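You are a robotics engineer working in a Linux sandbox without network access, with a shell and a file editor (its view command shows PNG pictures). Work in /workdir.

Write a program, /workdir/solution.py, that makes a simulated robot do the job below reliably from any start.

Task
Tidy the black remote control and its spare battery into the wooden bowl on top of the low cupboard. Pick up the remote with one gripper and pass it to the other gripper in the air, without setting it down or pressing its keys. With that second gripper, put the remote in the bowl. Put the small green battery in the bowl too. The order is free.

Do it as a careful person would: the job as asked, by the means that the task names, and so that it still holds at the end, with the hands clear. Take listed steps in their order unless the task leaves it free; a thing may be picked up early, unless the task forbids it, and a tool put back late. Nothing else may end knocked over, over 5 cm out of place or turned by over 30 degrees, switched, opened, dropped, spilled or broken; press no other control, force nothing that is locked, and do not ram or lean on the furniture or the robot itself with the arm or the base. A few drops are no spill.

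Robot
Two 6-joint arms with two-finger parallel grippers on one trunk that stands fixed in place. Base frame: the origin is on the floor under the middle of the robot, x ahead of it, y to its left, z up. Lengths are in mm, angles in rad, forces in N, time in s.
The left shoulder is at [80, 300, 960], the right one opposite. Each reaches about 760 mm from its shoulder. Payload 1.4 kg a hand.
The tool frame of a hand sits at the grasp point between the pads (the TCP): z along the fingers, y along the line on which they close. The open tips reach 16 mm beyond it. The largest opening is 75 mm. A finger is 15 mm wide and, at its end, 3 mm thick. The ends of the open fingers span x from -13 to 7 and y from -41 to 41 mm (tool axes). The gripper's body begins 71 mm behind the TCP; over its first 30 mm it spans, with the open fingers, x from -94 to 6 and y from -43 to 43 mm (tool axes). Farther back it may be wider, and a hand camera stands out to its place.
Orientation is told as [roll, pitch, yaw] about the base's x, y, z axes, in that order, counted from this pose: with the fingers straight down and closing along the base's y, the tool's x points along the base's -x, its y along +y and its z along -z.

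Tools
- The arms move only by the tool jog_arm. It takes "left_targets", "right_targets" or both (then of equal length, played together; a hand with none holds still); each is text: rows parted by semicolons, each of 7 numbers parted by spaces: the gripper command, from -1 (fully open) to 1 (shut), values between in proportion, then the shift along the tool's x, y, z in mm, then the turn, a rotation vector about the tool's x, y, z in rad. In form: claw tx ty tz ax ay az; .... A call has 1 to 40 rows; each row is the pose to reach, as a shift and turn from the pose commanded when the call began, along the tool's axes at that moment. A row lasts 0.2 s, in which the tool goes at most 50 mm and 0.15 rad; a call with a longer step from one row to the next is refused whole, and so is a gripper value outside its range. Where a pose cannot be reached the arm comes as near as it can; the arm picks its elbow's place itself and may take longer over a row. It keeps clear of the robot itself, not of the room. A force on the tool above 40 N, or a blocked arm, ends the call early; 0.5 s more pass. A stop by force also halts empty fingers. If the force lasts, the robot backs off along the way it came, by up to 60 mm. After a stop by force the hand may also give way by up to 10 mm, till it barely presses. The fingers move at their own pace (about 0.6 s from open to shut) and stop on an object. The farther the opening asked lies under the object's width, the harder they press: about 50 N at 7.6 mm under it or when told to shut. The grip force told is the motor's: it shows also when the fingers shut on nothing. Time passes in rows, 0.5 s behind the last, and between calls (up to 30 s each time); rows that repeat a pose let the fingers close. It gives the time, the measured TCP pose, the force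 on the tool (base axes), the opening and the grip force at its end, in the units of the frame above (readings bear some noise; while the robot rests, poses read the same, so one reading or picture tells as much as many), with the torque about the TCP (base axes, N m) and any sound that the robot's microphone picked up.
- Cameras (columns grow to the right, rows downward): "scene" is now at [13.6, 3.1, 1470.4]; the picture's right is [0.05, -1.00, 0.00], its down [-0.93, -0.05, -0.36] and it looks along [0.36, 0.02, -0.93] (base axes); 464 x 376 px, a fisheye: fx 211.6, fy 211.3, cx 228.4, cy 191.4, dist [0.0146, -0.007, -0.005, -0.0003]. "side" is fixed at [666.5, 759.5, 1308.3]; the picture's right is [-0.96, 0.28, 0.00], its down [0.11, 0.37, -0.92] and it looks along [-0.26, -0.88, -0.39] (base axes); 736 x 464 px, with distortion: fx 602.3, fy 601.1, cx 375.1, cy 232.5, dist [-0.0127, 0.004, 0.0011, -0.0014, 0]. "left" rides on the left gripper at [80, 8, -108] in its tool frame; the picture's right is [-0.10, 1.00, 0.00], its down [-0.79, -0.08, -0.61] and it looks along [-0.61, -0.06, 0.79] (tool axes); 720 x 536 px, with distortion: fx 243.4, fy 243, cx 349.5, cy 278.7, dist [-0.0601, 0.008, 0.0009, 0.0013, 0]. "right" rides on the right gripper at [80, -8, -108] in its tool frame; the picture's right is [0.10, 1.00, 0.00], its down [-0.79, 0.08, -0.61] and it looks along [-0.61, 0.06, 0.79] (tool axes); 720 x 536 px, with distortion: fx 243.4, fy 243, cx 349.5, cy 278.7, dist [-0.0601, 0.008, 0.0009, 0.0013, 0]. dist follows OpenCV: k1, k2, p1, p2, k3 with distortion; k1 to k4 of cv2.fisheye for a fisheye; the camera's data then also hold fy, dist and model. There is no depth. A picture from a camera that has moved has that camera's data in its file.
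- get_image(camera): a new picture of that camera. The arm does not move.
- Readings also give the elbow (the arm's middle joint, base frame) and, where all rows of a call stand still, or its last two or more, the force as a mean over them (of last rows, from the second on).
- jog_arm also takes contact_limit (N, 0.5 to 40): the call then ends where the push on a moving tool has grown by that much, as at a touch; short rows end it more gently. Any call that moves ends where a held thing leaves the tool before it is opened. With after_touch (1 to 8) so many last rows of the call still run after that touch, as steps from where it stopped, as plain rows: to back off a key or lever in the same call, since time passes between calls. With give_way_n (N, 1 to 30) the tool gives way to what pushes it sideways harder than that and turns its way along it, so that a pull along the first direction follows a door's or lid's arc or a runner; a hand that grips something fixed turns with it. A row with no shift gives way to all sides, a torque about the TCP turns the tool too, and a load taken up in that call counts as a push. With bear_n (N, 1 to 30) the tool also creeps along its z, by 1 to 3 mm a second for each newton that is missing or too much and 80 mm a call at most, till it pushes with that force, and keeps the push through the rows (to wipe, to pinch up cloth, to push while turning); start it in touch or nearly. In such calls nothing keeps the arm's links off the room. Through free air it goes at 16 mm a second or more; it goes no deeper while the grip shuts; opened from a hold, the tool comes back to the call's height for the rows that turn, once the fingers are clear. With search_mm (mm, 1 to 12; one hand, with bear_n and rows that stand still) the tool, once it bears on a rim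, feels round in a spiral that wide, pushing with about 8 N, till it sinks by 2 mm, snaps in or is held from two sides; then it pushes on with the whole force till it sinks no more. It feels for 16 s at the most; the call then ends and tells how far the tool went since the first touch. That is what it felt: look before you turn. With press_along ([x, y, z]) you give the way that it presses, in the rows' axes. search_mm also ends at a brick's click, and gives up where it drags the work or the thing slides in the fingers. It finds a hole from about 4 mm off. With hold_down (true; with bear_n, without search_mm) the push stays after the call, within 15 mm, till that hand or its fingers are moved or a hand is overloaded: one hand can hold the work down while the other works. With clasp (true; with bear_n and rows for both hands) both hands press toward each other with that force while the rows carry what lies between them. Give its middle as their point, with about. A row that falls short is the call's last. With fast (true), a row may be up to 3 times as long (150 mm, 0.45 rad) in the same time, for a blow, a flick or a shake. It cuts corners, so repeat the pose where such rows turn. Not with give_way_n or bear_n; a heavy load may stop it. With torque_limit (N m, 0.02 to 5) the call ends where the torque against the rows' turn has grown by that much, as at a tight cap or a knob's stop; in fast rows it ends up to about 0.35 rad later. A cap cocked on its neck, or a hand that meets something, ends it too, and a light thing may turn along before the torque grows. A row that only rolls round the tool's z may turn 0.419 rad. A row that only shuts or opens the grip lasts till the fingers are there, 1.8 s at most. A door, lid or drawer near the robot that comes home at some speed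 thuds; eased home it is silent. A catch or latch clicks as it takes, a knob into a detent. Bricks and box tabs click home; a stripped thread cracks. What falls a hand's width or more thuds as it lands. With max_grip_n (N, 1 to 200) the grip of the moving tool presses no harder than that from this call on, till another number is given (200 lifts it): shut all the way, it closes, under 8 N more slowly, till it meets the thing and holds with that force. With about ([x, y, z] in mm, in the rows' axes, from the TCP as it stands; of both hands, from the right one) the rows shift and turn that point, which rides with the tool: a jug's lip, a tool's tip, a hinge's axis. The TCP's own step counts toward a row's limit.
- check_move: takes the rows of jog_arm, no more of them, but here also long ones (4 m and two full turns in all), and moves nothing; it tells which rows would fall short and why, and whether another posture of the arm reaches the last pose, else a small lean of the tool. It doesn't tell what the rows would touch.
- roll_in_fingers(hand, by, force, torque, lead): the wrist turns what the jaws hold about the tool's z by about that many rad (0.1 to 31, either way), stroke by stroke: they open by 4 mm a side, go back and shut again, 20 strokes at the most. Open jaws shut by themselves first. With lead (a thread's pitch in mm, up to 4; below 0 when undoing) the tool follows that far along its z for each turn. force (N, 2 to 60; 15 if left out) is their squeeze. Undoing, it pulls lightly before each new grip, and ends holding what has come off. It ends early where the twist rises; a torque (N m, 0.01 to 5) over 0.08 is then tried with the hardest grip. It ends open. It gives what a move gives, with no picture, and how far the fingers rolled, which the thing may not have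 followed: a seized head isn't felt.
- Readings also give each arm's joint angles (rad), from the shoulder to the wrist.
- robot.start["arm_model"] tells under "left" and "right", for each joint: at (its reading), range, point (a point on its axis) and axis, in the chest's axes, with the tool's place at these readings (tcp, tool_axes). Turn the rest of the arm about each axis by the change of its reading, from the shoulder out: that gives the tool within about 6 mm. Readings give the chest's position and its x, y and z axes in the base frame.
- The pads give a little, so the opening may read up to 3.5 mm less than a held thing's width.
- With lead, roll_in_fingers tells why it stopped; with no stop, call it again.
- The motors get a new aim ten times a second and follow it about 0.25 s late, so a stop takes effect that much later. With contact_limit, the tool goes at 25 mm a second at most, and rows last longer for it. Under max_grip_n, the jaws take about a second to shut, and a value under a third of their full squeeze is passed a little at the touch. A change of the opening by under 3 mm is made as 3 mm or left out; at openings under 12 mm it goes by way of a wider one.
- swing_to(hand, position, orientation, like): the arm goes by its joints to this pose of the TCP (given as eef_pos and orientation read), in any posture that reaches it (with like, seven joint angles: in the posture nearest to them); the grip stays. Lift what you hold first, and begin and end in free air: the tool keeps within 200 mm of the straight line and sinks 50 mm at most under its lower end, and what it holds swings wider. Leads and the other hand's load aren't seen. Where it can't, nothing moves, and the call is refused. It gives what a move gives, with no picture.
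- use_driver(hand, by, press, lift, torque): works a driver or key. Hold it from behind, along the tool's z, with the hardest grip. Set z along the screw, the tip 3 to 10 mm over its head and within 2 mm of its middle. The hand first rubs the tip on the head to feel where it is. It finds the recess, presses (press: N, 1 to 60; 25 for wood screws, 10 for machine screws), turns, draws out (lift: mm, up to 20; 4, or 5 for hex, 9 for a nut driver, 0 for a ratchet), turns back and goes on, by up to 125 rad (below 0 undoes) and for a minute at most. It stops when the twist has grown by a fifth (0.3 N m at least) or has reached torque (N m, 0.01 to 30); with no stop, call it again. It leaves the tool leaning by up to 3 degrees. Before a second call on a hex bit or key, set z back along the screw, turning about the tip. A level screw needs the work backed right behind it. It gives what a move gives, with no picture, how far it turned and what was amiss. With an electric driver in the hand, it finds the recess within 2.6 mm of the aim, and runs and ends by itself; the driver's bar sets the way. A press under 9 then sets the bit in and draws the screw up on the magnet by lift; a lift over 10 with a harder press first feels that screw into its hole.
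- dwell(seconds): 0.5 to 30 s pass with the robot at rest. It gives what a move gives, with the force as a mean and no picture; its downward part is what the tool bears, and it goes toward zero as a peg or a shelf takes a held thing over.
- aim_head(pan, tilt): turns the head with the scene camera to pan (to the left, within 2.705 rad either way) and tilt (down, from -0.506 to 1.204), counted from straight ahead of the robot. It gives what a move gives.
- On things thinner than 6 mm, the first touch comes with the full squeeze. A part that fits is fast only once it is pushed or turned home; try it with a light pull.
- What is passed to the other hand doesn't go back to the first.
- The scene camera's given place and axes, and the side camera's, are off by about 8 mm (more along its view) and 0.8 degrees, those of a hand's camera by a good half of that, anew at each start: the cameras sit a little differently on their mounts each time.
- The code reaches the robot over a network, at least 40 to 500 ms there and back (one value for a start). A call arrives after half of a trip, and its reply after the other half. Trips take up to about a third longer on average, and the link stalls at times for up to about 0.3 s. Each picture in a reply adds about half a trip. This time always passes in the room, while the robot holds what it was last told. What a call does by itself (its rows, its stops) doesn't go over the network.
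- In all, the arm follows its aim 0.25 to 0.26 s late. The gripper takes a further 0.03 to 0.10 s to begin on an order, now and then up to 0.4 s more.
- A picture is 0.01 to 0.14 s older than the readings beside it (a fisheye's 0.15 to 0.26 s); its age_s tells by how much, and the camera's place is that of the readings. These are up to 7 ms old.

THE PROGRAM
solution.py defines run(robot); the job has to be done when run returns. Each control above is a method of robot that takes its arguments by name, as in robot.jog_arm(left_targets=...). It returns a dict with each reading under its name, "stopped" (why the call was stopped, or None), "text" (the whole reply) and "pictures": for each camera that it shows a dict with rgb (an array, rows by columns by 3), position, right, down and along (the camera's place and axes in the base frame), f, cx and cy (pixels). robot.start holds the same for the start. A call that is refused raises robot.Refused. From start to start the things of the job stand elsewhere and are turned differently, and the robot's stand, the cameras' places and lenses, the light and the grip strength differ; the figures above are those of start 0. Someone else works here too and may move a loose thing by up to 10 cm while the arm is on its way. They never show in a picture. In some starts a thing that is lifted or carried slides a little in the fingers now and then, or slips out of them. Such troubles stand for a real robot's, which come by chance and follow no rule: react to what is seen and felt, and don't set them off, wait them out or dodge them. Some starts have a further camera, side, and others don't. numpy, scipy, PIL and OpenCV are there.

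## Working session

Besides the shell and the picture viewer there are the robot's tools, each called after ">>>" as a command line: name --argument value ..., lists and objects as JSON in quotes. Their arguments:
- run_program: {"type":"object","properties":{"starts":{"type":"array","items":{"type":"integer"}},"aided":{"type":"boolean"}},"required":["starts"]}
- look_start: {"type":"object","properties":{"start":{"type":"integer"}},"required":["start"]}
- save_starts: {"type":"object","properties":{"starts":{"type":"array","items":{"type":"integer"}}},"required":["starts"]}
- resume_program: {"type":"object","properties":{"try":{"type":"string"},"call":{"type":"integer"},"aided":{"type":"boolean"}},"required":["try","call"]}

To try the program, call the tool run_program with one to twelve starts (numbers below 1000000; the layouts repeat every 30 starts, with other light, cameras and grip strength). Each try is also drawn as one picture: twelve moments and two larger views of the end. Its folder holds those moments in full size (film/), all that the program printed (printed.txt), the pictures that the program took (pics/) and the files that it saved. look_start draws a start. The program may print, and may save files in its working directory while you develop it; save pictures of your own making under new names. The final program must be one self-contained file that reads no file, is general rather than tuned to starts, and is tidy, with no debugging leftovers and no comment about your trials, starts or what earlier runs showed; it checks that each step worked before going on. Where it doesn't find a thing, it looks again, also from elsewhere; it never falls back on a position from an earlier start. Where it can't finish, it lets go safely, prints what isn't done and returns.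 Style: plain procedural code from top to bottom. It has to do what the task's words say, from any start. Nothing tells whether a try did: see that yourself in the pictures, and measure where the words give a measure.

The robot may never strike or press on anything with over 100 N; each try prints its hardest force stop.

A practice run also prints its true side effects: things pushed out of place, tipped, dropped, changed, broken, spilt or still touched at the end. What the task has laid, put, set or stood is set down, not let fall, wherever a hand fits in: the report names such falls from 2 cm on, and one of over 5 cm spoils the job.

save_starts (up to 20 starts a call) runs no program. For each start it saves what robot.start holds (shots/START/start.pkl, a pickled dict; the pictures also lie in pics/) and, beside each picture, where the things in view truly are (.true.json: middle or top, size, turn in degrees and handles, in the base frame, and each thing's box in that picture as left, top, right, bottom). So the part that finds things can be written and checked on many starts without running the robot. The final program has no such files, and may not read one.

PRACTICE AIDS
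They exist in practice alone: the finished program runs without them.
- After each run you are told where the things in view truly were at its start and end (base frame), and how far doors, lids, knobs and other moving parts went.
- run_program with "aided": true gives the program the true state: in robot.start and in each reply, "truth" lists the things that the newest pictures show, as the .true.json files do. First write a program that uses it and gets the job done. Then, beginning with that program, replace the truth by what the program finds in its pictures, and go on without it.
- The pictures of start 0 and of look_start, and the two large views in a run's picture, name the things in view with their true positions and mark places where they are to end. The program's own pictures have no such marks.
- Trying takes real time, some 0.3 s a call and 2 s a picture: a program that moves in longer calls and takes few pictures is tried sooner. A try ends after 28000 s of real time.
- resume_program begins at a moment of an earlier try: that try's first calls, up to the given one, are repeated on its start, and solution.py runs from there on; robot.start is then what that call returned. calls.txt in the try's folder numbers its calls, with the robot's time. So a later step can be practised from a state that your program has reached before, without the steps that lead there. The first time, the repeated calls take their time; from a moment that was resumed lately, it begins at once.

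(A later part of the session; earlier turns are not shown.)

```bash
cd /workdir; cat src/1_model.py src/2_motion.py
```

```text
"""Tidy the remote control and its spare battery into the wooden bowl.

The battery goes in first. Then the right hand picks up the remote by the sides of one end and
passes it to the left hand, which lays it in the bowl. The head camera finds the things roughly;
every grip and every laying in the bowl is aimed with the camera of the hand that does it.

Lengths are in mm. A pose is a 4 x 4 matrix. A thing's x runs along its length, its z is up.
"""
from functools import lru_cache
from itertools import combinations, product
from types import SimpleNamespace

import cv2
import numpy as np
from scipy.ndimage import distance_transform_edt, map_coordinates
from scipy.optimize import least_squares, minimize
from scipy.spatial import ConvexHull, cKDTree
from scipy.spatial.transform import Rotation

DEG = np.pi / 180
HANDS = ("left", "right")
GIVER, TAKER = "right", "left"
MOST_STEPS, MOST_SETBACKS = 50, 10

# The cupboard's top: its height, the area that is searched, and places to look at it from.
TOP = 800.0
AREA = (250.0, 880.0, -520.0, 760.0)
LOOKOUTS = (("left", 450, 380), ("left", 640, 330), ("left", 600, 60), ("left", 430, 80),
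            ("right", 430, -260), ("right", 620, -260), ("right", 600, -50))

# The things: their sizes, and the heights of their origins on the top and below the bowl's rim.
LENGTH = {"remote": 180.0, "battery": 50.0}
WIDTH = {"remote": 48.0, "battery": 14.0}
HEIGHT = {"remote": 18.0, "battery": 14.0}
REST_Z = {"remote": TOP + 9, "battery": TOP + 7, "bowl": TOP + 110}
IN_BOWL_Z = {"remote": -29.0, "battery": -93.0}
# The bowl's profile as radius and height; its origin is the middle of the rim.
BOWL_OUTSIDE = np.array([(50, -110), (52, -100), (70, -85), (87, -65), (101, -40), (108, -12), (109, -2)], float)
BOWL_INSIDE = np.array([(0, -99), (33, -98), (50, -91), (65, -79), (81, -61), (94, -39), (101, -12), (102, 0)], float)

# The arms: shoulder, links, joint limits and the lag that friction leaves in each joint.
SIDE = {"left": 1.0, "right": -1.0}
SHOULDER = {hand: np.array([60.0, 300.0 * SIDE[hand], 960.0]) for hand in HANDS}
SHOULDER_OUT, UPPER_ARM, FOREARM, ELBOW_KINK, WRIST = 20.0, 264.0, 252.24, 0.2402, 74.0
WRIST_TO_TCP = np.array([44.0, 0.0, 166.3])
JOINT_LOW = np.array([-2.58, -1.53, 0.04, -1.53, 0.04, -2.05])
JOINT_HIGH = np.array([3.01, 2.05, 3.05, 1.53, 3.10, 2.05])
FRICTION_LAG = np.array([0.004, 0.011, 0.010, 0.007, 0.005, 0.006])

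# The hands: their openings, where the pads pinch, and the distances from which a grip is aimed.
OPEN, RELEASE = 75.0, 15.0
PINCH = np.array([1.0, 0.0, 10.0])
HOVER_HIGH, HOVER_FAR, HOVER_NEAR = 135.0, 80.0, 38.0
TOUCH_FORCE = 9.0


class Setback(Exception):
    """A step did not work; the job goes on from a fresh look."""


# ---------------------------------------------------------------- geometry

def turn(x=0.0, y=0.0, z=0.0):
    return Rotation.from_rotvec([x, y, z]).as_matrix()


def turn_of(rotation):
    return Rotation.from_matrix(rotation).as_rotvec()


def pose_of(position=(0, 0, 0), rotation=np.eye(3)):
    pose = np.eye(4)
    pose[:3, :3], pose[:3, 3] = rotation, position
    return pose


def inverse(pose):
    return pose_of(-pose[:3, :3].T @ pose[:3, 3], pose[:3, :3].T)


def placed(pose, points):
    return np.asarray(points, float) @ pose[:3, :3].T + pose[:3, 3]


def shifted(pose, by):
    return pose_of(pose[:3, 3] + by, pose[:3, :3])


def turned(pose, rotation, about):
    return pose_of(about + rotation @ (pose[:3, 3] - about), rotation @ pose[:3, :3])


def apart(a, b):
    """The distance and the angle between two poses."""
    return np.linalg.norm(a[:3, 3] - b[:3, 3]), np.linalg.norm(turn_of(a[:3, :3].T @ b[:3, :3]))


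def unit(vectors):
    return vectors / np.linalg.norm(vectors, axis=-1, keepdims=True)


def levelled(pose):
    return pose_of(pose[:3, 3], turn(z=np.arctan2(pose[1, 0], pose[0, 0])))


def drooped(tool, thing, angle):
    """A held thing's pose after it has sagged that far about the fingers' pinch."""
    pinch, axis = placed(tool, PINCH), tool[:3, 1]
    down = np.sign(np.cross([0, 0, 1], thing[:3, 3] - pinch) @ axis)
    return turned(thing, turn(*(down * angle * axis)), pinch)


def attitude(yaw=0.0, tilt=0.0, roll=0.0):
    """Tool axes with the fingers down; tilt swings them towards the yaw direction, camera low."""
    return turn(z=yaw) @ turn(x=roll) @ turn(y=-tilt) @ np.diag([-1.0, 1.0, -1.0])


def box(xs, ys, zs):
    return np.array(list(product(xs, ys, zs)), float)


def ring(radius, count):
    angles = np.arange(count) * 2 * np.pi / count
    return radius * np.c_[np.cos(angles), np.sin(angles)]


def filled(parts, spacing):
    """Points spread through convex parts that are given by their corners."""
    points = np.vstack([np.linspace(a, b, 2 + int(np.linalg.norm(b - a) / spacing))
                        for part in parts for a, b in combinations(part, 2)])
    points = np.vstack([*parts, points])
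    return points[np.unique(np.round(points / spacing), axis=0, return_index=True)[1]]


# ---------------------------------------------------------------- shapes

CORNERS = {
    "remote": np.vstack([box((-90, 90), (-20, 20), (-4, 4)), box((-86, 86), (-24, 24), (-4, 4)),
                         box((-86, 86), (-20, 20), (-9, 9))]),
    "battery": np.array([(x, y, z) for x in (-24.3, 24.3) for y, z in ring(6.9, 16)]),
    "bowl": np.array([(x, y, z) for radius, z in BOWL_OUTSIDE for x, y in ring(radius, 48)]),
}
BOUNDS = {name: box((-1, 1), (-1, 1), (-1, 1)) * [LENGTH[name], WIDTH[name], HEIGHT[name]] / 2 for name in LENGTH}
BODY = {name: filled([BOUNDS[name]], 10) for name in LENGTH}
CAMERA_PARTS = [box((79, 100), (-17, 17), (-110, -130)), box((-14, 80), (0,), (-120,))]


def hand_parts(gap):
    """The fingers, their heels, the body and the wrist as convex parts, in the tool's axes."""
    parts = []
    for side in (-1, 1):
        inner, tip, outer = side * gap / 2, side * (gap / 2 + 3), side * (gap / 2 + 22)
        parts.append(np.vstack([box((-3, 8), (inner, tip), (15,)), box((-57, 8), (inner, outer), (-48, -70))]))
        parts.append(box((-95, -57), (inner, outer), (-56, -70)))
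    return parts + [box((-94, 8), (-43, 43), (-66, -101)), box((-74, -14), (-29, 29), (-101, -200))]


@lru_cache(maxsize=None)
def hand_cloud(gap):
    return filled(hand_parts(gap) + CAMERA_PARTS, 12)


def bowl_distances(profile, hollow):
    """A table, by radius and height, of the distance to the bowl from within it or from outside."""
    radius, height = np.meshgrid(np.arange(300.0), np.arange(-150.0, 200.0), indexing="ij")
    within = radius < np.interp(height, profile[:, 1], profile[:, 0])
    free = (within if hollow else ~within) | (height > 0)
    return distance_transform_edt(free) - distance_transform_edt(~free)


BOWL_DISTANCE = {True: bowl_distances(BOWL_INSIDE, True), False: bowl_distances(BOWL_OUTSIDE, False)}


def bowl_clearance(points, middle, hollow=False):
    """How far the points stay from the bowl: from its outside, or from its inner wall if hollow."""
    offset = points - middle
    place = [np.hypot(offset[..., 0], offset[..., 1]), offset[..., 2] + 150]
    return map_coordinates(BOWL_DISTANCE[hollow], place, order=1, mode="nearest").min(axis=-1)


def thing_clearance(points, name, pose):
    """How far the points stay from a lying thing."""
    half = np.array([LENGTH[name], WIDTH[name], HEIGHT[name] + 6]) / 2
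    beyond = np.abs(placed(inverse(pose), points)) - half
    return (np.linalg.norm(np.maximum(beyond, 0), axis=1) + np.minimum(beyond.max(axis=1), 0)).min()


# ---------------------------------------------------------------- kinematics

def tool_at(hand, joints):
    """The tool's pose for these joint angles."""
    swing, shoulder, elbow, pitch, yaw, roll = joints
    plane = turn(z=-SIDE[hand] * swing)
    bend, down = shoulder + elbow - ELBOW_KINK, shoulder + elbow + pitch - np.pi / 2
    out = SHOULDER_OUT + UPPER_ARM * np.sin(shoulder) + FOREARM * np.sin(bend) + WRIST * np.cos(down)
    up = UPPER_ARM * np.cos(shoulder) + FOREARM * np.cos(bend) - WRIST * np.sin(down)
    axes = (plane @ turn(y=down) @ turn(z=SIDE[hand] * (yaw - np.pi / 2)) @ turn(y=np.pi / 2)
            @ turn(z=-SIDE[hand] * roll))
    return pose_of(SHOULDER[hand] + plane @ [out, 0, up] + axes @ WRIST_TO_TCP, axes)


def joints_for(hand, tool):
    """The joint angles for a tool pose, and the arm's spare length in mm (negative: too short)."""
    wrist = tool[:3, 3] - tool[:3, :3] @ WRIST_TO_TCP - SHOULDER[hand]
    swing = np.arctan2(wrist[1], wrist[0])
    x, _, z = (turn(z=-swing) @ tool[:3, :3]).T
    down = np.arctan2(-z[2], z[0])
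    level = np.array([-np.sin(down), 0, -np.cos(down)])
    roll = np.arctan2(level @ np.cross(x, z), level @ x)
    out = np.hypot(wrist[0], wrist[1]) - SHOULDER_OUT - WRIST * np.cos(down)
    up = wrist[2] + WRIST * np.sin(down)
    span = np.hypot(out, up)
    bend = np.arccos(np.clip((span ** 2 - UPPER_ARM ** 2 - FOREARM ** 2) / (2 * UPPER_ARM * FOREARM), -1, 1))
    shoulder = np.arctan2(out, up) - np.arctan2(FOREARM * np.sin(bend), UPPER_ARM + FOREARM * np.cos(bend))
    elbow = bend + ELBOW_KINK
    joints = np.array([-SIDE[hand] * swing, shoulder, elbow, down + np.pi / 2 - shoulder - elbow,
                       np.pi / 2 + SIDE[hand] * np.arcsin(np.clip(z[1], -1, 1)), -SIDE[hand] * roll])
    return joints, UPPER_ARM + FOREARM - span


def spare_reach(hand, tool):
    """Roughly how many mm a pose lies within what the arm's length and its joints allow."""
    joints, spare_length = joints_for(hand, tool)
    return min(spare_length, 130 * (joints - JOINT_LOW).min(), 130 * (JOINT_HIGH - joints).min())


def within_limits(joints):
    return np.clip(joints, JOINT_LOW + 0.015, JOINT_HIGH - 0.015)


def outward(hand, position):
    return unit((position - SHOULDER[hand]) * [1, 1, 0])


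def bearing(hand, position):
    x, y, _ = outward(hand, position)
    return np.arctan2(y, x)


def raised(hand, tool, rise):
    """The pose that much higher, tipped outwards and then drawn in as far as the reach demands."""
    tool = shifted(tool, [0, 0, rise])
    out = outward(hand, tool[:3, 3])
    for _ in range(60):
        joints, spare_length = joints_for(hand, tool)
        if spare_length >= 7 and joints[3] < JOINT_HIGH[3] - 0.05:
            break
        if tool[:3, 2] @ out < 0.5:
            tool = turned(tool, turn(*(1.5 * DEG * np.cross(out, [0, 0, 1]))), tool[:3, 3])
        else:
            tool = shifted(tool, -5 * out)
    return tool_at(hand, within_limits(joints))


# ---------------------------------------------------------------- moving

def other(hand):
    return "left" if hand == "right" else "right"


def read_tool(rig, hand):
    rotation = Rotation.from_euler("xyz", rig.now[hand + "_orientation"]).as_matrix() @ attitude()
    return pose_of(rig.now[hand + "_eef_pos"], rotation)


def read_joints(rig, hand):
    return np.delete(np.array(rig.now[hand + "_joint angles"], float), 2)


def read_gap(rig, hand):
    return float(rig.now[hand + "_finger_gap"])


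def play(rig, hand, tools):
    """Send tool poses as rows. A call that ends early is a setback."""
    claw = 1 - 2 * rig.opening[hand] / OPEN
    for first in range(0, len(tools), 40):
        batch = tools[first:first + 40]
        steps = [inverse(rig.command[hand]) @ tool for tool in batch]
        rows = "; ".join(" ".join(f"{value:.4f}" for value in (claw, *step[:3, 3], *turn_of(step[:3, :3])))
                         for step in steps)
        rig.now = rig.robot.jog_arm(**{hand + "_targets": rows})
        rig.command[hand] = batch[-1]
        if rig.now["stopped"] or "out of reach" in rig.now["text"]:
            rig.command[hand] = read_tool(rig, hand)
            rig.adrift.add(hand)
            raise Setback(rig.now["stopped"] or f"the {hand} arm fell short")


def set_opening(rig, hand, opening):
    rig.opening[hand] = float(np.clip(opening, 0, OPEN))
    play(rig, hand, [rig.command[hand]])


def pin_command(rig, hand):
    """Make the commanded pose known again, by an absolute move to where the hand is."""
    tool = read_tool(rig, hand)
    orientation = Rotation.from_matrix(tool[:3, :3] @ attitude()).as_euler("xyz")
    try:
        rig.now = rig.robot.swing_to(hand=hand, position=tool[:3, 3].tolist(), orientation=orientation.tolist())
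    except rig.robot.Refused:
        return
    rig.command[hand] = tool
    rig.adrift.discard(hand)


def shares(distance, angle, step):
    """Even fractions of a way, each at most step mm long or a turn to match."""
    count = int(max(distance, angle * 270) / step) + 1
    return np.arange(1, count + 1) / count


def straight(a, b, step):
    """Poses on the straight line from a to b, without a itself."""
    swing = turn_of(b[:3, :3] @ a[:3, :3].T)
    return [pose_of(a[:3, 3] + (b[:3, 3] - a[:3, 3]) * share, turn(*(swing * share)) @ a[:3, :3])
            for share in shares(*apart(a, b), step)]


def joint_path(hand, stops, step):
    """Joint angles from stop to stop, the tool going at most about step mm from one to the next."""
    path = []
    for a, b in zip(stops, stops[1:]):
        tools = [tool_at(hand, a + (b - a) * share) for share in np.linspace(0, 1, 5)]
        distance, angle = np.max([apart(p, q) for p, q in zip(tools, tools[1:])], axis=0) * 4
        path += [a + (b - a) * share for share in shares(distance, angle, step)]
    return path


def move(rig, hand, *tools, step=20.0):
    """Move through the poses; each joint's command leads by what its friction holds back."""
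    stops = [read_joints(rig, hand)] + [joints_for(hand, tool)[0] for tool in tools]
    lead = joints_for(hand, rig.command[hand])[0] - stops[0]
    if hand in rig.adrift:
        stops[0], lead = stops[0] + lead, np.zeros(6)
    rows = []
    for a, b in zip(stops, stops[1:]):
        way = np.sign(b - a) * (np.abs(b - a) > 0.002)
        lead = way * np.clip(way * lead, FRICTION_LAG, 2 * FRICTION_LAG)
        rows += [tool_at(hand, within_limits(joints + lead)) for joints in joint_path(hand, [a, b], step)]
    play(rig, hand, straight(rig.command[hand], rows[0], 36) + rows[1:])


def slide(rig, hand, tool, step=15.0):
    """Go to a pose on a straight line."""
    move(rig, hand, *straight(read_tool(rig, hand), tool, step), step=1.2 * step)


def load_cloud(rig, hand):
    """Points of the hand and of what it holds, also as that may sag, in the tool's axes."""
    tool, cloud = read_tool(rig, hand), hand_cloud(5 * round(read_gap(rig, hand) / 5))
    for angle in (0, 10 * DEG) if rig.held[hand] else ():
        load = inverse(tool) @ drooped(tool, tool @ rig.in_hand[hand], angle)
        cloud = np.vstack([cloud, placed(load, BODY[rig.held[hand]])])
    return cloud


def clear_of_things(rig, points, ignore=None):
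    """How far the points stay from the robot's stand and from the things on the top."""
    clearance = np.maximum(points[:, 0] - 160, points[:, 2] - 930).min()
    for name, pose in rig.seen.items():
        if name != ignore:
            clearance = min(clearance, bowl_clearance(points, pose[:3, 3]) if name == "bowl"
                            else thing_clearance(points, name, pose))
    return clearance


def lifted_clear(rig, hand, tool, height):
    """The pose raised until the hand and its load are wholly above that height."""
    cloud, high = load_cloud(rig, hand), tool
    for rise in range(5, 250, 10):
        if placed(high, cloud)[:, 2].min() >= height:
            break
        high = raised(hand, tool, rise)
    return high


def travel(rig, hand, goal):
    """Go to a pose in free air: directly if that way is clear, else over the top of things."""
    if hand in rig.adrift:
        pin_command(rig, hand)
    here, cloud = read_tool(rig, hand), load_cloud(rig, hand)
    other_hand = cKDTree(placed(read_tool(rig, other(hand)), load_cloud(rig, other(hand))))

    def clearance(tool):
        points = placed(tool, cloud)
        return min(points[:, 2].min() - TOP, clear_of_things(rig, points), other_hand.query(points)[0].min() - 15)

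    def margin(route):
        """How much more room there is than is wanted; close to a tight end, less is wanted."""
        stops = [joints_for(hand, tool)[0] for tool in (here, *route)]
        return min(clearance(tool) - min(30, *(room + 0.15 * apart(tool, end)[0] for end, room in ends))
                   for tool in (tool_at(hand, joints) for joints in joint_path(hand, stops, 15)))

    ends = [(end, clearance(end)) for end in (here, goal)]
    routes = [[goal]]
    for height in (TOP + 60, TOP + 140, TOP + 180):
        up, down = lifted_clear(rig, hand, here, height), lifted_clear(rig, hand, goal, height)
        routes += [[up, goal], [down, goal], [up, down, goal]]
    routes.append([up, parking(hand), down, goal])
    route = next((route for route in routes if margin(route) > -5), None) or max(routes, key=margin)
    move(rig, hand, *route, step=22.0 if rig.held[hand] else 32.0)
    if apart(read_tool(rig, hand), goal)[0] > 30:
        raise Setback(f"the {hand} hand has not got where it was sent")


def lift(rig, hand, rise):
    here = read_tool(rig, hand)
    move(rig, hand, *(raised(hand, here, rise * share) for share in shares(rise, 0, 18)))


def parking(hand):
    return pose_of([310, 400 * SIDE[hand], 990], attitude(20 * DEG * SIDE[hand], 8 * DEG))


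def park(rig, hand):
    if apart(read_tool(rig, hand), parking(hand))[0] > 25:
        travel(rig, hand, parking(hand))
```

```bash
cd /workdir; cat src/4_plan.py
```

```text
# ---------------------------------------------------------------- planning

def lack(value, wanted):
    """A cost for falling short of what is wanted."""
    return max(wanted - value, 0.0) ** 2


def cheapest(cost, starts, steps):
    """The parameters of the lowest cost, searched from the most promising starts."""
    starts = sorted((np.array(start, float) for start in starts), key=cost)[:3]
    fits = [minimize(cost, start, method="Nelder-Mead",
                     options={"initial_simplex": np.vstack([start, start + np.diag(steps)]), "maxfev": 400})
            for start in starts]
    return min(fits, key=lambda fit: fit.fun).x


def hover(tool, distance):
    """The pose from which the hand comes in: partly back along its fingers, partly up."""
    return shifted(tool, distance * unit(np.array([0, 0, 1.0]) - tool[:3, 2]))


def grip_on(name, along, yaw, tilt, roll=0):
    """The tool's pose in a thing's axes, that far behind its middle, the tips level with its underside."""
    heading = turn(z=yaw * DEG)[:, 0]
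    axes = attitude(yaw * DEG, tilt * DEG, roll * DEG)
    position = -along * heading - axes @ PINCH
    position[2] = -HEIGHT[name] / 2 - (box((-3, 8), (-WIDTH[name] / 2, WIDTH[name] / 2), (15,)) @ axes[2]).min()
    return pose_of(position, axes)


def grip_options(name, to_pass):
    """Ways to take a lying thing, each with its cost. A remote to be passed is taken close to one end."""
    if name == "battery":
        angles = product((0, 180), range(-30, 31, 15), range(-15, 46, 10), range(-30, 31, 6))
        return [(grip_on(name, 0, side + skew, tilt, roll), (skew / 18) ** 2 + (tilt / 35) ** 2 + (roll / 16) ** 2)
                for side, skew, tilt, roll in angles if abs(roll) < 25 or tilt < 30]
    along, tilts, best = (68, (34, 38, 42, 46), 37) if to_pass else (53, (5, 15, 25, 35), 22)
    return [(grip_on(name, along, side, tilt, roll), ((tilt - best) / 10) ** 2 + (roll / 5) ** 2)
            for side, tilt, roll in product((0, 180), tilts, (-9, -5, 0, 5, 9))]


def opening_for(name, grip):
    """How far the fingers open to come down round a thing; less if they lean sideways."""
    along, _, up = np.abs(grip[:3, 1])
    return OPEN if name == "remote" else WIDTH[name] + 30 * along + max(26 - 30 * up, 13)


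def squared_up(grip):
    """A thing's pose in the tool's axes once the shut fingers have turned it square to them."""
    in_hand = inverse(grip)
    along = unit(in_hand[:3, 0] * [1, 0, 1])
    across = np.array([0, np.sign(in_hand[1, 1]), 0])
    return pose_of(in_hand[:3, 3], np.column_stack([along, across, np.cross(along, across)]))


def sight(rig, hand, tool, name):
    """By how much the lines from the hand's camera to a lying thing's ends pass the bowl."""
    ends = placed(rig.seen[name], box((-LENGTH[name] / 2, LENGTH[name] / 2), (0,), (0,)))
    lines = np.linspace(ends, (tool @ rig.mount[hand])[:3, 3], 30)
    return bowl_clearance(lines.reshape(-1, 3), rig.seen["bowl"][:3, 3])


def overhead(hand, place, swing=0):
    """A high pose from which the hand's camera shows a place and what stands round it."""
    yaw = bearing(hand, place) + swing * DEG
    x, y, _ = place - 70 * turn(z=yaw)[:, 0]
    return raised(hand, pose_of([x, y, 1000], attitude(yaw, 10 * DEG)), 0)


def plan_overview(rig, hand, name, place):
    """A pose over a place from which the bowl does not hide the thing; another one after each setback."""
    tools = [overhead(hand, place, swing) for swing in (0, 35, -35, 70, -70, 100, -100)]
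    sights = [sight(rig, hand, tool, name) for tool in tools]
    clear = [tool for tool, passes in zip(tools, sights) if passes >= min(max(sights), 20)]
    return clear[rig.setbacks % len(clear)]


def plan_grip(rig, hand, name):
    """The cost of the best grip that is in reach, in sight and clear of the other things; and that grip or None."""
    best = (np.inf, None)
    for grip, cost in sorted(grip_options(name, hand == GIVER), key=lambda option: option[1]):
        tool = rig.seen[name] @ grip
        if cost >= best[0]:
            break
        reach = min(spare_reach(hand, tool), spare_reach(hand, hover(tool, HOVER_FAR)) + 4)
        if reach < 5:
            continue
        cloud = hand_cloud(5 * round(opening_for(name, grip) / 5))
        room = min(clear_of_things(rig, placed(hover(tool, distance), cloud), name)
                   for distance in (0, HOVER_FAR / 2))
        view = min(sight(rig, hand, hover(tool, distance), name) for distance in (HOVER_NEAR, HOVER_HIGH))
        cost += lack(reach, 25) / 80 + lack(room, 35) / 100 + lack(view, 20) / 60
        if room > 8 and view > 0 and cost < best[0]:
            best = (cost, grip)
    return best


def plan_in_bowl(rig, hand, name):
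    """The tool's pose for laying what it holds in the bowl, or None; and the height left to fall."""
    middle, grip = rig.seen["bowl"][:3, 3], inverse(rig.in_hand[hand])
    cloud = hand_cloud(5 * round(read_gap(rig, hand) / 5) + RELEASE)
    tips, rest = cloud[cloud[:, 2] > -8], cloud[cloud[:, 2] <= -8]

    def tool_for(x, y, z, yaw, slope, roll):
        return pose_of(middle + [x, y, z], turn(z=yaw * DEG) @ turn(y=slope * DEG) @ turn(x=roll * DEG)) @ grip

    def margins(tool):
        load = placed(tool @ rig.in_hand[hand], BOUNDS[name])
        return SimpleNamespace(
            reach=min(spare_reach(hand, tool), spare_reach(hand, shifted(tool, [0, 0, 55]))),
            rest=bowl_clearance(placed(tool, rest), middle, True),
            tips=bowl_clearance(placed(tool, tips), middle, True),
            ends=bowl_clearance(load.reshape(2, 4, 3), middle, True),
            top=load[:, 2].max() - middle[2])

    def cost(values):
        x, y, z, _, slope, roll = values
        margin = margins(tool_for(*values))
        common = (lack(margin.reach, 20) / 15 + lack(margin.rest, 18) / 10 + lack(margin.tips, 2)
                  + lack(min(margin.ends), 0) + 8 * lack(min(margin.reach, margin.rest), 7))
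        if name == "battery":
            return common + ((z - depth) / 5) ** 2 + (x * x + y * y) / 400 + (slope / 25) ** 2 + (roll / 25) ** 2
        return (common + np.sum(margin.ends ** 2) + (x * x + y * y) / 60 + lack(-margin.top, 12) / 10
                + (slope / 10) ** 2 + (roll / 5) ** 2)

    depth, leans = IN_BOWL_Z[name], (-30, -15, 0, 15, 30) if name == "battery" else (0,)
    starts = [(0, 0, depth + 4, yaw, slope, roll) for yaw, slope, roll in product(range(0, 360, 20), leans, leans)]
    tool = tool_for(*cheapest(cost, starts, (12, 12, 5, 20, 8, 8)))
    margin = margins(tool)
    fall = (tool @ rig.in_hand[hand])[2, 3] - middle[2] - depth
    return (tool, fall) if margin.reach > 3 and margin.rest > 3 and fall < 45 else (None, np.inf)


def taking_grip(rig, remote):
    """The second hand's grip on the end of the remote that the first hand leaves free."""
    given = inverse(remote) @ read_tool(rig, GIVER)
    return shifted(grip_on("remote", 53, 180 * (given[0, 3] < 0), 25), [0, 0, -6])


def plan_meeting(rig):
    """The remote's pose for the pass: low, over the bare top, and in easy reach of both hands."""
    given = inverse(rig.in_hand[GIVER])
    taken = taking_grip(rig, read_tool(rig, GIVER) @ rig.in_hand[GIVER])
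    cloud = np.vstack([placed(given, hand_cloud(OPEN)), placed(taken, hand_cloud(OPEN)), BODY["remote"]])
    well_on_top = min(rig.seen["bowl"][0, 3] - 45, 440)

    def remote_at(x, y, z, yaw):
        return pose_of([x, y, z], turn(z=yaw * DEG))

    def cost(values):
        remote = remote_at(*values)
        reach = min(spare_reach(hand, hover(remote @ grip, distance))
                    for hand, grip in ((GIVER, given), (TAKER, taken)) for distance in (0, HOVER_FAR))
        body, points = placed(remote, BODY["remote"]), placed(remote, cloud)
        beside_bowl = np.linalg.norm((body - rig.seen["bowl"][:3, 3])[:, :2], axis=1).min() - BOWL_OUTSIDE[-1, 0]
        return (lack(reach, 30) / 20 + lack(clear_of_things(rig, points), 65) / 30
                + lack(beside_bowl, 35) / 60 + lack(body[:, 0].min(), well_on_top) / 60
                + lack(points[:, 2].min(), TOP + 55) / 20 + ((values[2] - TOP - 70) / 40) ** 2)

    starts = product((470,), range(-180, 181, 60), (TOP + 80,), range(0, 360, 30))
    return remote_at(*cheapest(cost, starts, (20, 30, 20, 15)))


def plan_set_down(rig, hand):
    """The tool's pose for laying its load on the top, in both hands' reach and pointing away from the edge."""
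    name, grip = rig.held[hand], inverse(rig.in_hand[hand])

    def load_at(x, y, yaw):
        return pose_of([x, y, REST_Z[name]], turn(z=yaw * DEG))

    def cost(values):
        load = load_at(*values)
        fetched = load @ grip_on(name, 0, 180 * (load[0, 0] < 0), 20)
        reach = min(spare_reach(hand, hover(load @ grip, HOVER_FAR)), spare_reach(hand, load @ grip),
                    spare_reach(other(hand), hover(fetched, HOVER_FAR)))
        points = [placed(load, BODY[name]), placed(load @ grip, hand_cloud(OPEN)), placed(fetched, hand_cloud(OPEN))]
        return (lack(reach, 25) / 20 + lack(clear_of_things(rig, np.vstack(points)), 40) / 30
                + lack(values[0], 490) / 150 + 20 * load[1, 0] ** 2)

    return load_at(*cheapest(cost, product((480,), range(-120, 121, 40), range(0, 360, 30)), (20, 30, 20))) @ grip


def plan_hook(rig, hand, name):
    """A pose of the shut fingers behind a thing, to draw it nearer from; or None."""
    pose = rig.seen[name]
    out = outward(hand, pose[:3, 3])
    along, across, _ = np.abs(out @ pose[:3, :3]) + 1e-6
    best = (np.inf, None)
    for end, lean, spin in product((-58, 58) if name == "remote" else (0,), (15, 25, 35, 45), (-75, -40, 0, 40, 75)):
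        behind = min((LENGTH[name] / 2 - abs(end)) / along, WIDTH[name] / 2 / across) + 12 + HEIGHT[name] * lean / 60
        axes = attitude(bearing(hand, pose[:3, 3]), lean * DEG) @ turn(z=spin * DEG)
        tip = placed(pose, [end, 0, 7 - HEIGHT[name] / 2]) + behind * out
        tool = pose_of(tip - 15 * axes[:, 2], axes)
        reach = spare_reach(hand, shifted(tool, [0, 0, HOVER_NEAR]))
        cost = lack(reach, 20) / 20 + (lean / 20) ** 2 + (spin / 40) ** 2
        if reach > 3 and cost < best[0] and clear_of_things(rig, placed(tool, hand_cloud(0)), name) > 12:
            best = (cost, tool)
    return best[1]
```

```bash
cd /workdir; cat src/5_task.py
```

```text
# ---------------------------------------------------------------- finding

def holder(rig, name):
    return next((hand for hand in HANDS if rig.held[hand] == name), None)


def from_bowl(rig, pose):
    """The level offset of a pose from the bowl's middle."""
    return (pose[:3, 3] - rig.seen["bowl"][:3, 3]) * [1, 1, 0]


def near_bowl(rig, name):
    return bool(np.linalg.norm(from_bowl(rig, rig.seen[name])) < 320)


def follow(rig, hand, name, and_bowl=False):
    """Measure a resting thing anew with the hand's camera, and the bowl too if asked for and in view.

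    Tells whether they are about where they were. A small difference comes from the arm's
    readings, and so carries the other things along.
    """
    view = look(rig, hand)
    if rig.held[hand]:
        hide(view, placed(read_tool(rig, hand) @ rig.in_hand[hand], CORNERS[rig.held[hand]]), 8)
    poses = {each: locate(view, each, rig.seen[each], by_hand=True) for each in [name] + ["bowl"] * and_bowl}
    if poses[name] is None:
        rig.ruled_out.append(placed(rig.seen[name], CORNERS[name]))
        raise Setback(f"the {name} is not where it was")
    poses = {each: pose for each, pose in poses.items() if pose is not None}
    steady = all(np.all(np.less(apart(pose, rig.seen[each]), (40, 20 * DEG))) for each, pose in poses.items())
    drift = steady * (poses[name] - rig.seen[name])[:3, 3] * [1, 1, 0]
    rig.seen = {each: shifted(pose, drift) for each, pose in rig.seen.items()} | poses
    return steady


def take_view(rig, hand, tool):
    """Bring an empty hand to a pose for looking, with the other hand out of the way."""
    park(rig, other(hand))
    set_opening(rig, hand, OPEN)
    travel(rig, hand, tool)


def look_in_bowl(rig, hand, name):
    """A thing is done with once enough of its colour shows inside the bowl."""
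    view = look(rig, hand)
    bowl = locate(view, "bowl", rig.seen["bowl"], by_hand=True)
    if bowl is not None:
        rig.seen["bowl"] = bowl
    middle = rig.seen["bowl"][:3, 3]
    flat = top_view(view, middle[2] + IN_BOWL_Z[name] + HEIGHT[name] / 2, 2.0)
    inside = np.linalg.norm(flat.places[..., :2] - middle[:2], axis=-1) < (75 if name == "battery" else 100)
    share = np.sum(getattr(flat, name) & inside) * flat.cell ** 2 / (LENGTH[name] * WIDTH[name])
    if share > (0.2 if name == "battery" else 0.45):
        rig.done.add(name)


def missing(rig, names):
    return [name for name in names if name not in rig.seen and name not in rig.done and not holder(rig, name)]


def note_things(rig, camera):
    """Note where missing things stand on the top. What shows within the bowl's round is not on the top."""
    view = look(rig, camera)
    for corners in rig.ruled_out:
        hide(view, corners, 3)
    for name in missing(rig, ("bowl", *LENGTH)):
        pose = locate(view, name, by_hand=camera in HANDS)
        if pose is None or "bowl" in rig.seen and np.linalg.norm(from_bowl(rig, pose)) < 65 + LENGTH[name] / 4:
            continue
        rig.seen[name] = pose


def survey(rig, name):
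    """Find the bowl and a thing: with the head camera, then in the bowl, then with the hands' cameras."""
    needed = ("bowl", name)
    if not missing(rig, needed):
        return
    for hand in HANDS:
        park(rig, hand)
    for pan, tilt in ((0.05, 0.97), (-0.3, 0.85), (0.35, 1.15)):
        rig.now = rig.robot.aim_head(pan=pan, tilt=tilt)
        rig.now = rig.robot.dwell(seconds=0.5)
        note_things(rig, "scene")
        if not missing(rig, needed):
            return
    if "bowl" in rig.seen and not rig.held["left"]:
        take_view(rig, "left", overhead("left", rig.seen["bowl"][:3, 3]))
        look_in_bowl(rig, "left", name)
    for hand, x, y in LOOKOUTS:
        if missing(rig, needed) and not rig.held[hand]:
            take_view(rig, hand, overhead(hand, np.array([x, y, TOP])))
            note_things(rig, hand)
    if "bowl" not in rig.seen:
        rig.done.clear()
    if missing(rig, needed):
        rig.ruled_out.clear()
        raise Setback("cannot find the " + " and the ".join(missing(rig, needed)))


# ---------------------------------------------------------------- handling

def gap_fits(rig, hand, name):
    return abs(read_gap(rig, hand) - WIDTH[name]) < 6


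def check_grip(rig, hand):
    if not gap_fits(rig, hand, rig.held[hand]):
        raise Setback(f"the {hand} hand has lost the {rig.held[hand]}")


def touch_down(rig, hand, tool):
    """Lower the hand to a pose on the top, the last of the way in short steps, until it bears lightly."""
    slide(rig, hand, shifted(tool, [0, 0, 10]), step=12)
    for height in (4, -2, -8):
        if rig.now[hand + "_wrist_force"][2] < TOUCH_FORCE:
            slide(rig, hand, shifted(tool, [0, 0, height]), step=5)


def pick(rig, hand, name):
    """Come down on a lying thing, aiming on the way, grip it and lift it. Breaks off if things have moved."""
    for distance in [HOVER_HIGH] * near_bowl(rig, name) + [HOVER_FAR, HOVER_NEAR]:
        grip = plan_grip(rig, hand, name)[1]
        if grip is None:
            return
        set_opening(rig, hand, opening_for(name, grip))
        tool = hover(rig.seen[name] @ grip, distance)
        travel(rig, hand, raised(hand, tool, 0) if distance == HOVER_HIGH else tool)
        if not follow(rig, hand, name, and_bowl=distance == HOVER_HIGH):
            return
    touch_down(rig, hand, rig.seen.pop(name) @ grip)
    set_opening(rig, hand, 0)
    if not gap_fits(rig, hand, name):
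        raise Setback(f"the {hand} hand missed the {name}")
    rig.held[hand], rig.in_hand[hand] = name, squared_up(grip)
    slide(rig, hand, hover(read_tool(rig, hand), 50))
    check_grip(rig, hand)


def draw_nearer(rig, hand, name):
    """Draw a thing that cannot be gripped where it lies towards the robot, with the shut fingers."""
    set_opening(rig, hand, 0)
    for aimed in (False, True):
        tool = plan_hook(rig, hand, name)
        if tool is None:
            raise Setback(f"the {name} is out of reach")
        travel(rig, hand, shifted(tool, [0, 0, HOVER_NEAR]))
        if not aimed and not follow(rig, hand, name):
            return
    out = outward(hand, rig.seen.pop(name)[:3, 3])
    slide(rig, hand, tool, step=8)
    slide(rig, hand, shifted(tool, -90 * out), step=5)
    slide(rig, hand, shifted(read_tool(rig, hand), 8 * out))
    lift(rig, hand, 60)


def fetch(rig, hand, name):
    """Look at a thing from above, and at the bowl too if that is near; then pick it up or draw it in."""
    near = near_bowl(rig, name)
    place = rig.seen[name][:3, 3] - 0.3 * near * from_bowl(rig, rig.seen[name])
    take_view(rig, hand, plan_overview(rig, hand, name, place))
    if not follow(rig, hand, name, and_bowl=near):
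        return
    rig.seen[name] = levelled(rig.seen[name])
    if plan_grip(rig, hand, name)[1] is not None:
        pick(rig, hand, name)
    else:
        draw_nearer(rig, hand, name)


def let_go(rig, hand, rise):
    """Open just wide enough to free the load, and lift the hand off it."""
    set_opening(rig, hand, read_gap(rig, hand) + RELEASE + 2)
    rig.held[hand] = None
    lift(rig, hand, rise)


def set_down(rig, hand):
    """Lay the load on the top."""
    tool = plan_set_down(rig, hand)
    travel(rig, hand, hover(tool, HOVER_NEAR))
    check_grip(rig, hand)
    slide(rig, hand, shifted(tool, [0, 0, -2]), step=10)
    let_go(rig, hand, 60)


def measure_offered(rig, remote):
    """The pose of the remote in the first hand, where it may have sagged, as the second hand sees it."""
    view, best = look(rig, TAKER), (None, 0.4)
    trials = shifts(range(-20, 21, 5), range(-21, 22, 3), (-12, 0, 12), (-6, -3, 0, 3, 6))
    for angle in (0, 12, 24):
        guess = drooped(read_tool(rig, GIVER), remote, angle * DEG)
        pose, found = measure(view, "remote", brightness, guess, (15, 15, 12, 4, 6, 6), trials)
        if found > best[1] + 0.1:
            best = (pose, found)
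        if found > 0.85:
            break
    return best[0]


def gauge_remote(rig, hand):
    """Measure how the remote sits in the hand that holds it. Tells whether that is about as before."""
    tool, before = read_tool(rig, hand), rig.in_hand[hand]
    trials = shifts(range(-16, 17, 4), (-2, 0, 2), range(-8, 9, 4), (-2, 0, 2), (-4, 0, 4))
    pose, found = measure(look(rig, hand), "remote", yellowness, tool @ before, (7, 2, 6, 2, 7, 2), trials)
    square_to_fingers = abs(pose[:3, 1] @ tool[:3, 1]) > np.cos(6 * DEG)
    if found > 0.35 and square_to_fingers:
        rig.in_hand[hand] = inverse(tool) @ pose
    return np.all(np.less(apart(rig.in_hand[hand], before), (10, 7 * DEG)))


def pass_remote(rig):
    """Pass the remote from the first hand to the second, in the air. Breaks off if it hangs badly for that."""
    park(rig, TAKER)
    travel(rig, GIVER, plan_meeting(rig) @ inverse(rig.in_hand[GIVER]))
    check_grip(rig, GIVER)
    remote = read_tool(rig, GIVER) @ rig.in_hand[GIVER]
    grip = taking_grip(rig, remote)
    set_opening(rig, TAKER, OPEN)
    travel(rig, TAKER, hover(remote @ grip, HOVER_FAR))
    for distance in (HOVER_NEAR, 0):
        remote = measure_offered(rig, remote)
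        check_grip(rig, GIVER)
        if remote is None:
            raise Setback("the second hand does not see the remote")
        if abs(remote[2, 0]) > np.sin(9 * DEG) or clear_of_things(rig, placed(remote @ grip, hand_cloud(OPEN))) < 18:
            rig.in_hand[GIVER] = inverse(read_tool(rig, GIVER)) @ remote
            return
        slide(rig, TAKER, hover(remote @ grip, distance), step=10)
    set_opening(rig, TAKER, 0)
    if not gap_fits(rig, TAKER, "remote"):
        raise Setback("the second hand missed the remote")
    rig.held[GIVER], rig.held[TAKER], rig.passed = None, "remote", True
    rig.in_hand[TAKER] = squared_up(inverse(remote) @ read_tool(rig, TAKER))
    set_opening(rig, GIVER, OPEN)
    slide(rig, GIVER, hover(read_tool(rig, GIVER), 60))
    check_grip(rig, TAKER)
    park(rig, GIVER)


def lay_in_bowl(rig, hand, name):
    """Carry the load over the bowl, aim, lower it, let go and look. Breaks off if the bowl or the load has moved."""
    tool = plan_in_bowl(rig, hand, name)[0]
    if tool is None:
        raise Setback("the bowl is out of reach")
    lying = shifted(tool @ rig.in_hand[hand], -rig.seen["bowl"][:3, 3])
    travel(rig, hand, lifted_clear(rig, hand, tool, REST_Z["bowl"] + 25))
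    check_grip(rig, hand)
    if name == "remote" and not gauge_remote(rig, hand) or not follow(rig, hand, "bowl"):
        return
    tool = rig.seen["bowl"] @ lying @ inverse(rig.in_hand[hand])
    depth = read_tool(rig, hand)[2, 3] - tool[2, 3]
    move(rig, hand, raised(hand, tool, depth))
    check_grip(rig, hand)
    move(rig, hand, *(raised(hand, tool, depth * (1 - share)) for share in shares(depth, 0, 12)))
    check_grip(rig, hand)
    if read_tool(rig, hand)[2, 3] > tool[2, 3] + 18:
        raise Setback(f"the {name} does not go down into the bowl")
    let_go(rig, hand, depth + 20)
    set_opening(rig, hand, OPEN)
    look_in_bowl(rig, hand, name)


# ---------------------------------------------------------------- the job

def battery_step(rig):
    """The next step for the battery. If the hand that has it cannot reach into the bowl, the other takes over."""
    hand = holder(rig, "battery")
    if hand is None:
        place = rig.seen["battery"][:3, 3]
        hand = min(HANDS, key=lambda hand: (plan_grip(rig, hand, "battery")[0] + 5 * (hand == GIVER),
                                            np.linalg.norm(place - SHOULDER[hand])))
        fetch(rig, hand, "battery")
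    elif hand == GIVER and plan_in_bowl(rig, hand, "battery")[1] > 13:
        set_down(rig, hand)
    else:
        lay_in_bowl(rig, hand, "battery")


def remote_step(rig):
    """The next step for the remote. Once passed, it does not go back to the first hand."""
    hand = holder(rig, "remote")
    if hand is None:
        fetch(rig, TAKER if rig.passed else GIVER, "remote")
    elif hand == GIVER:
        pass_remote(rig)
    else:
        lay_in_bowl(rig, hand, "remote")


def advance(rig, name):
    survey(rig, name)
    if name not in rig.done:
        {"battery": battery_step, "remote": remote_step}[name](rig)


def recover(rig):
    """Forget what may have moved, and bring the hands up into free air, the empty ones first."""
    rig.seen = {}
    for hand in HANDS:
        if rig.held[hand] and not gap_fits(rig, hand, rig.held[hand]):
            rig.held[hand] = None
    for hand in sorted(HANDS, key=lambda hand: bool(rig.held[hand])):
        if not rig.held[hand] and rig.opening[hand] == 0:
            set_opening(rig, hand, read_gap(rig, hand) + RELEASE)
        lift(rig, hand, max(REST_Z["bowl"] + 70 - read_tool(rig, hand)[2, 3], 1))


def withdraw(rig):
    """Lay down whatever is still held, and take the hands away."""
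    for hand in HANDS:
        if rig.held[hand]:
            survey(rig, "bowl")
            set_down(rig, hand)
        park(rig, hand)


def attempt(rig, step, *arguments):
    """Tells whether a step went through."""
    try:
        step(rig, *arguments)
    except (Setback, rig.robot.Refused) as trouble:
        print(f"Setback: {trouble}")
        return False
    return True


def start_up(robot):
    """All that the program keeps track of."""
    rig = SimpleNamespace(
        robot=robot,
        now=robot.start,                           # the latest readings
        command={},                                # each hand's commanded pose
        adrift=set(HANDS),                         # hands whose commanded pose is not known exactly
        opening=dict.fromkeys(HANDS, OPEN),        # each hand's commanded opening
        mount={},                                  # each hand camera's pose in its tool's axes
        mount_quality=dict.fromkeys(HANDS, -1.0),  # how well that pose has been measured
        seen={},                                   # the poses of things that rest on the top
        ruled_out=[],                              # places where a close look found nothing
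        held=dict.fromkeys(HANDS),                 # what each hand holds
        in_hand={},                                # its pose in the tool's axes
        passed=False,                              # whether the remote has changed hands
        done=set(),                                # things that have been seen in the bowl
        setbacks=0)                                # how many steps have failed for the current thing
    for hand in HANDS:
        rig.command[hand] = read_tool(rig, hand)
        calibrate(rig, hand, robot.start["pictures"][hand])
    return rig


def run(robot):
    rig = start_up(robot)
    attempt(rig, recover)
    for name in ("battery", "remote"):
        rig.setbacks = 0
        for _ in range(MOST_STEPS):
            if not attempt(rig, advance, name):
                rig.setbacks += 1
                attempt(rig, recover)
            if name in rig.done or rig.setbacks == MOST_SETBACKS:
                break
        for _ in range(3):
            if attempt(rig, withdraw):
                break
            attempt(rig, recover)
    for name in LENGTH:
        print(f"The {name} is in the bowl." if name in rig.done else f"Not done: the {name} is not in the bowl.")
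```

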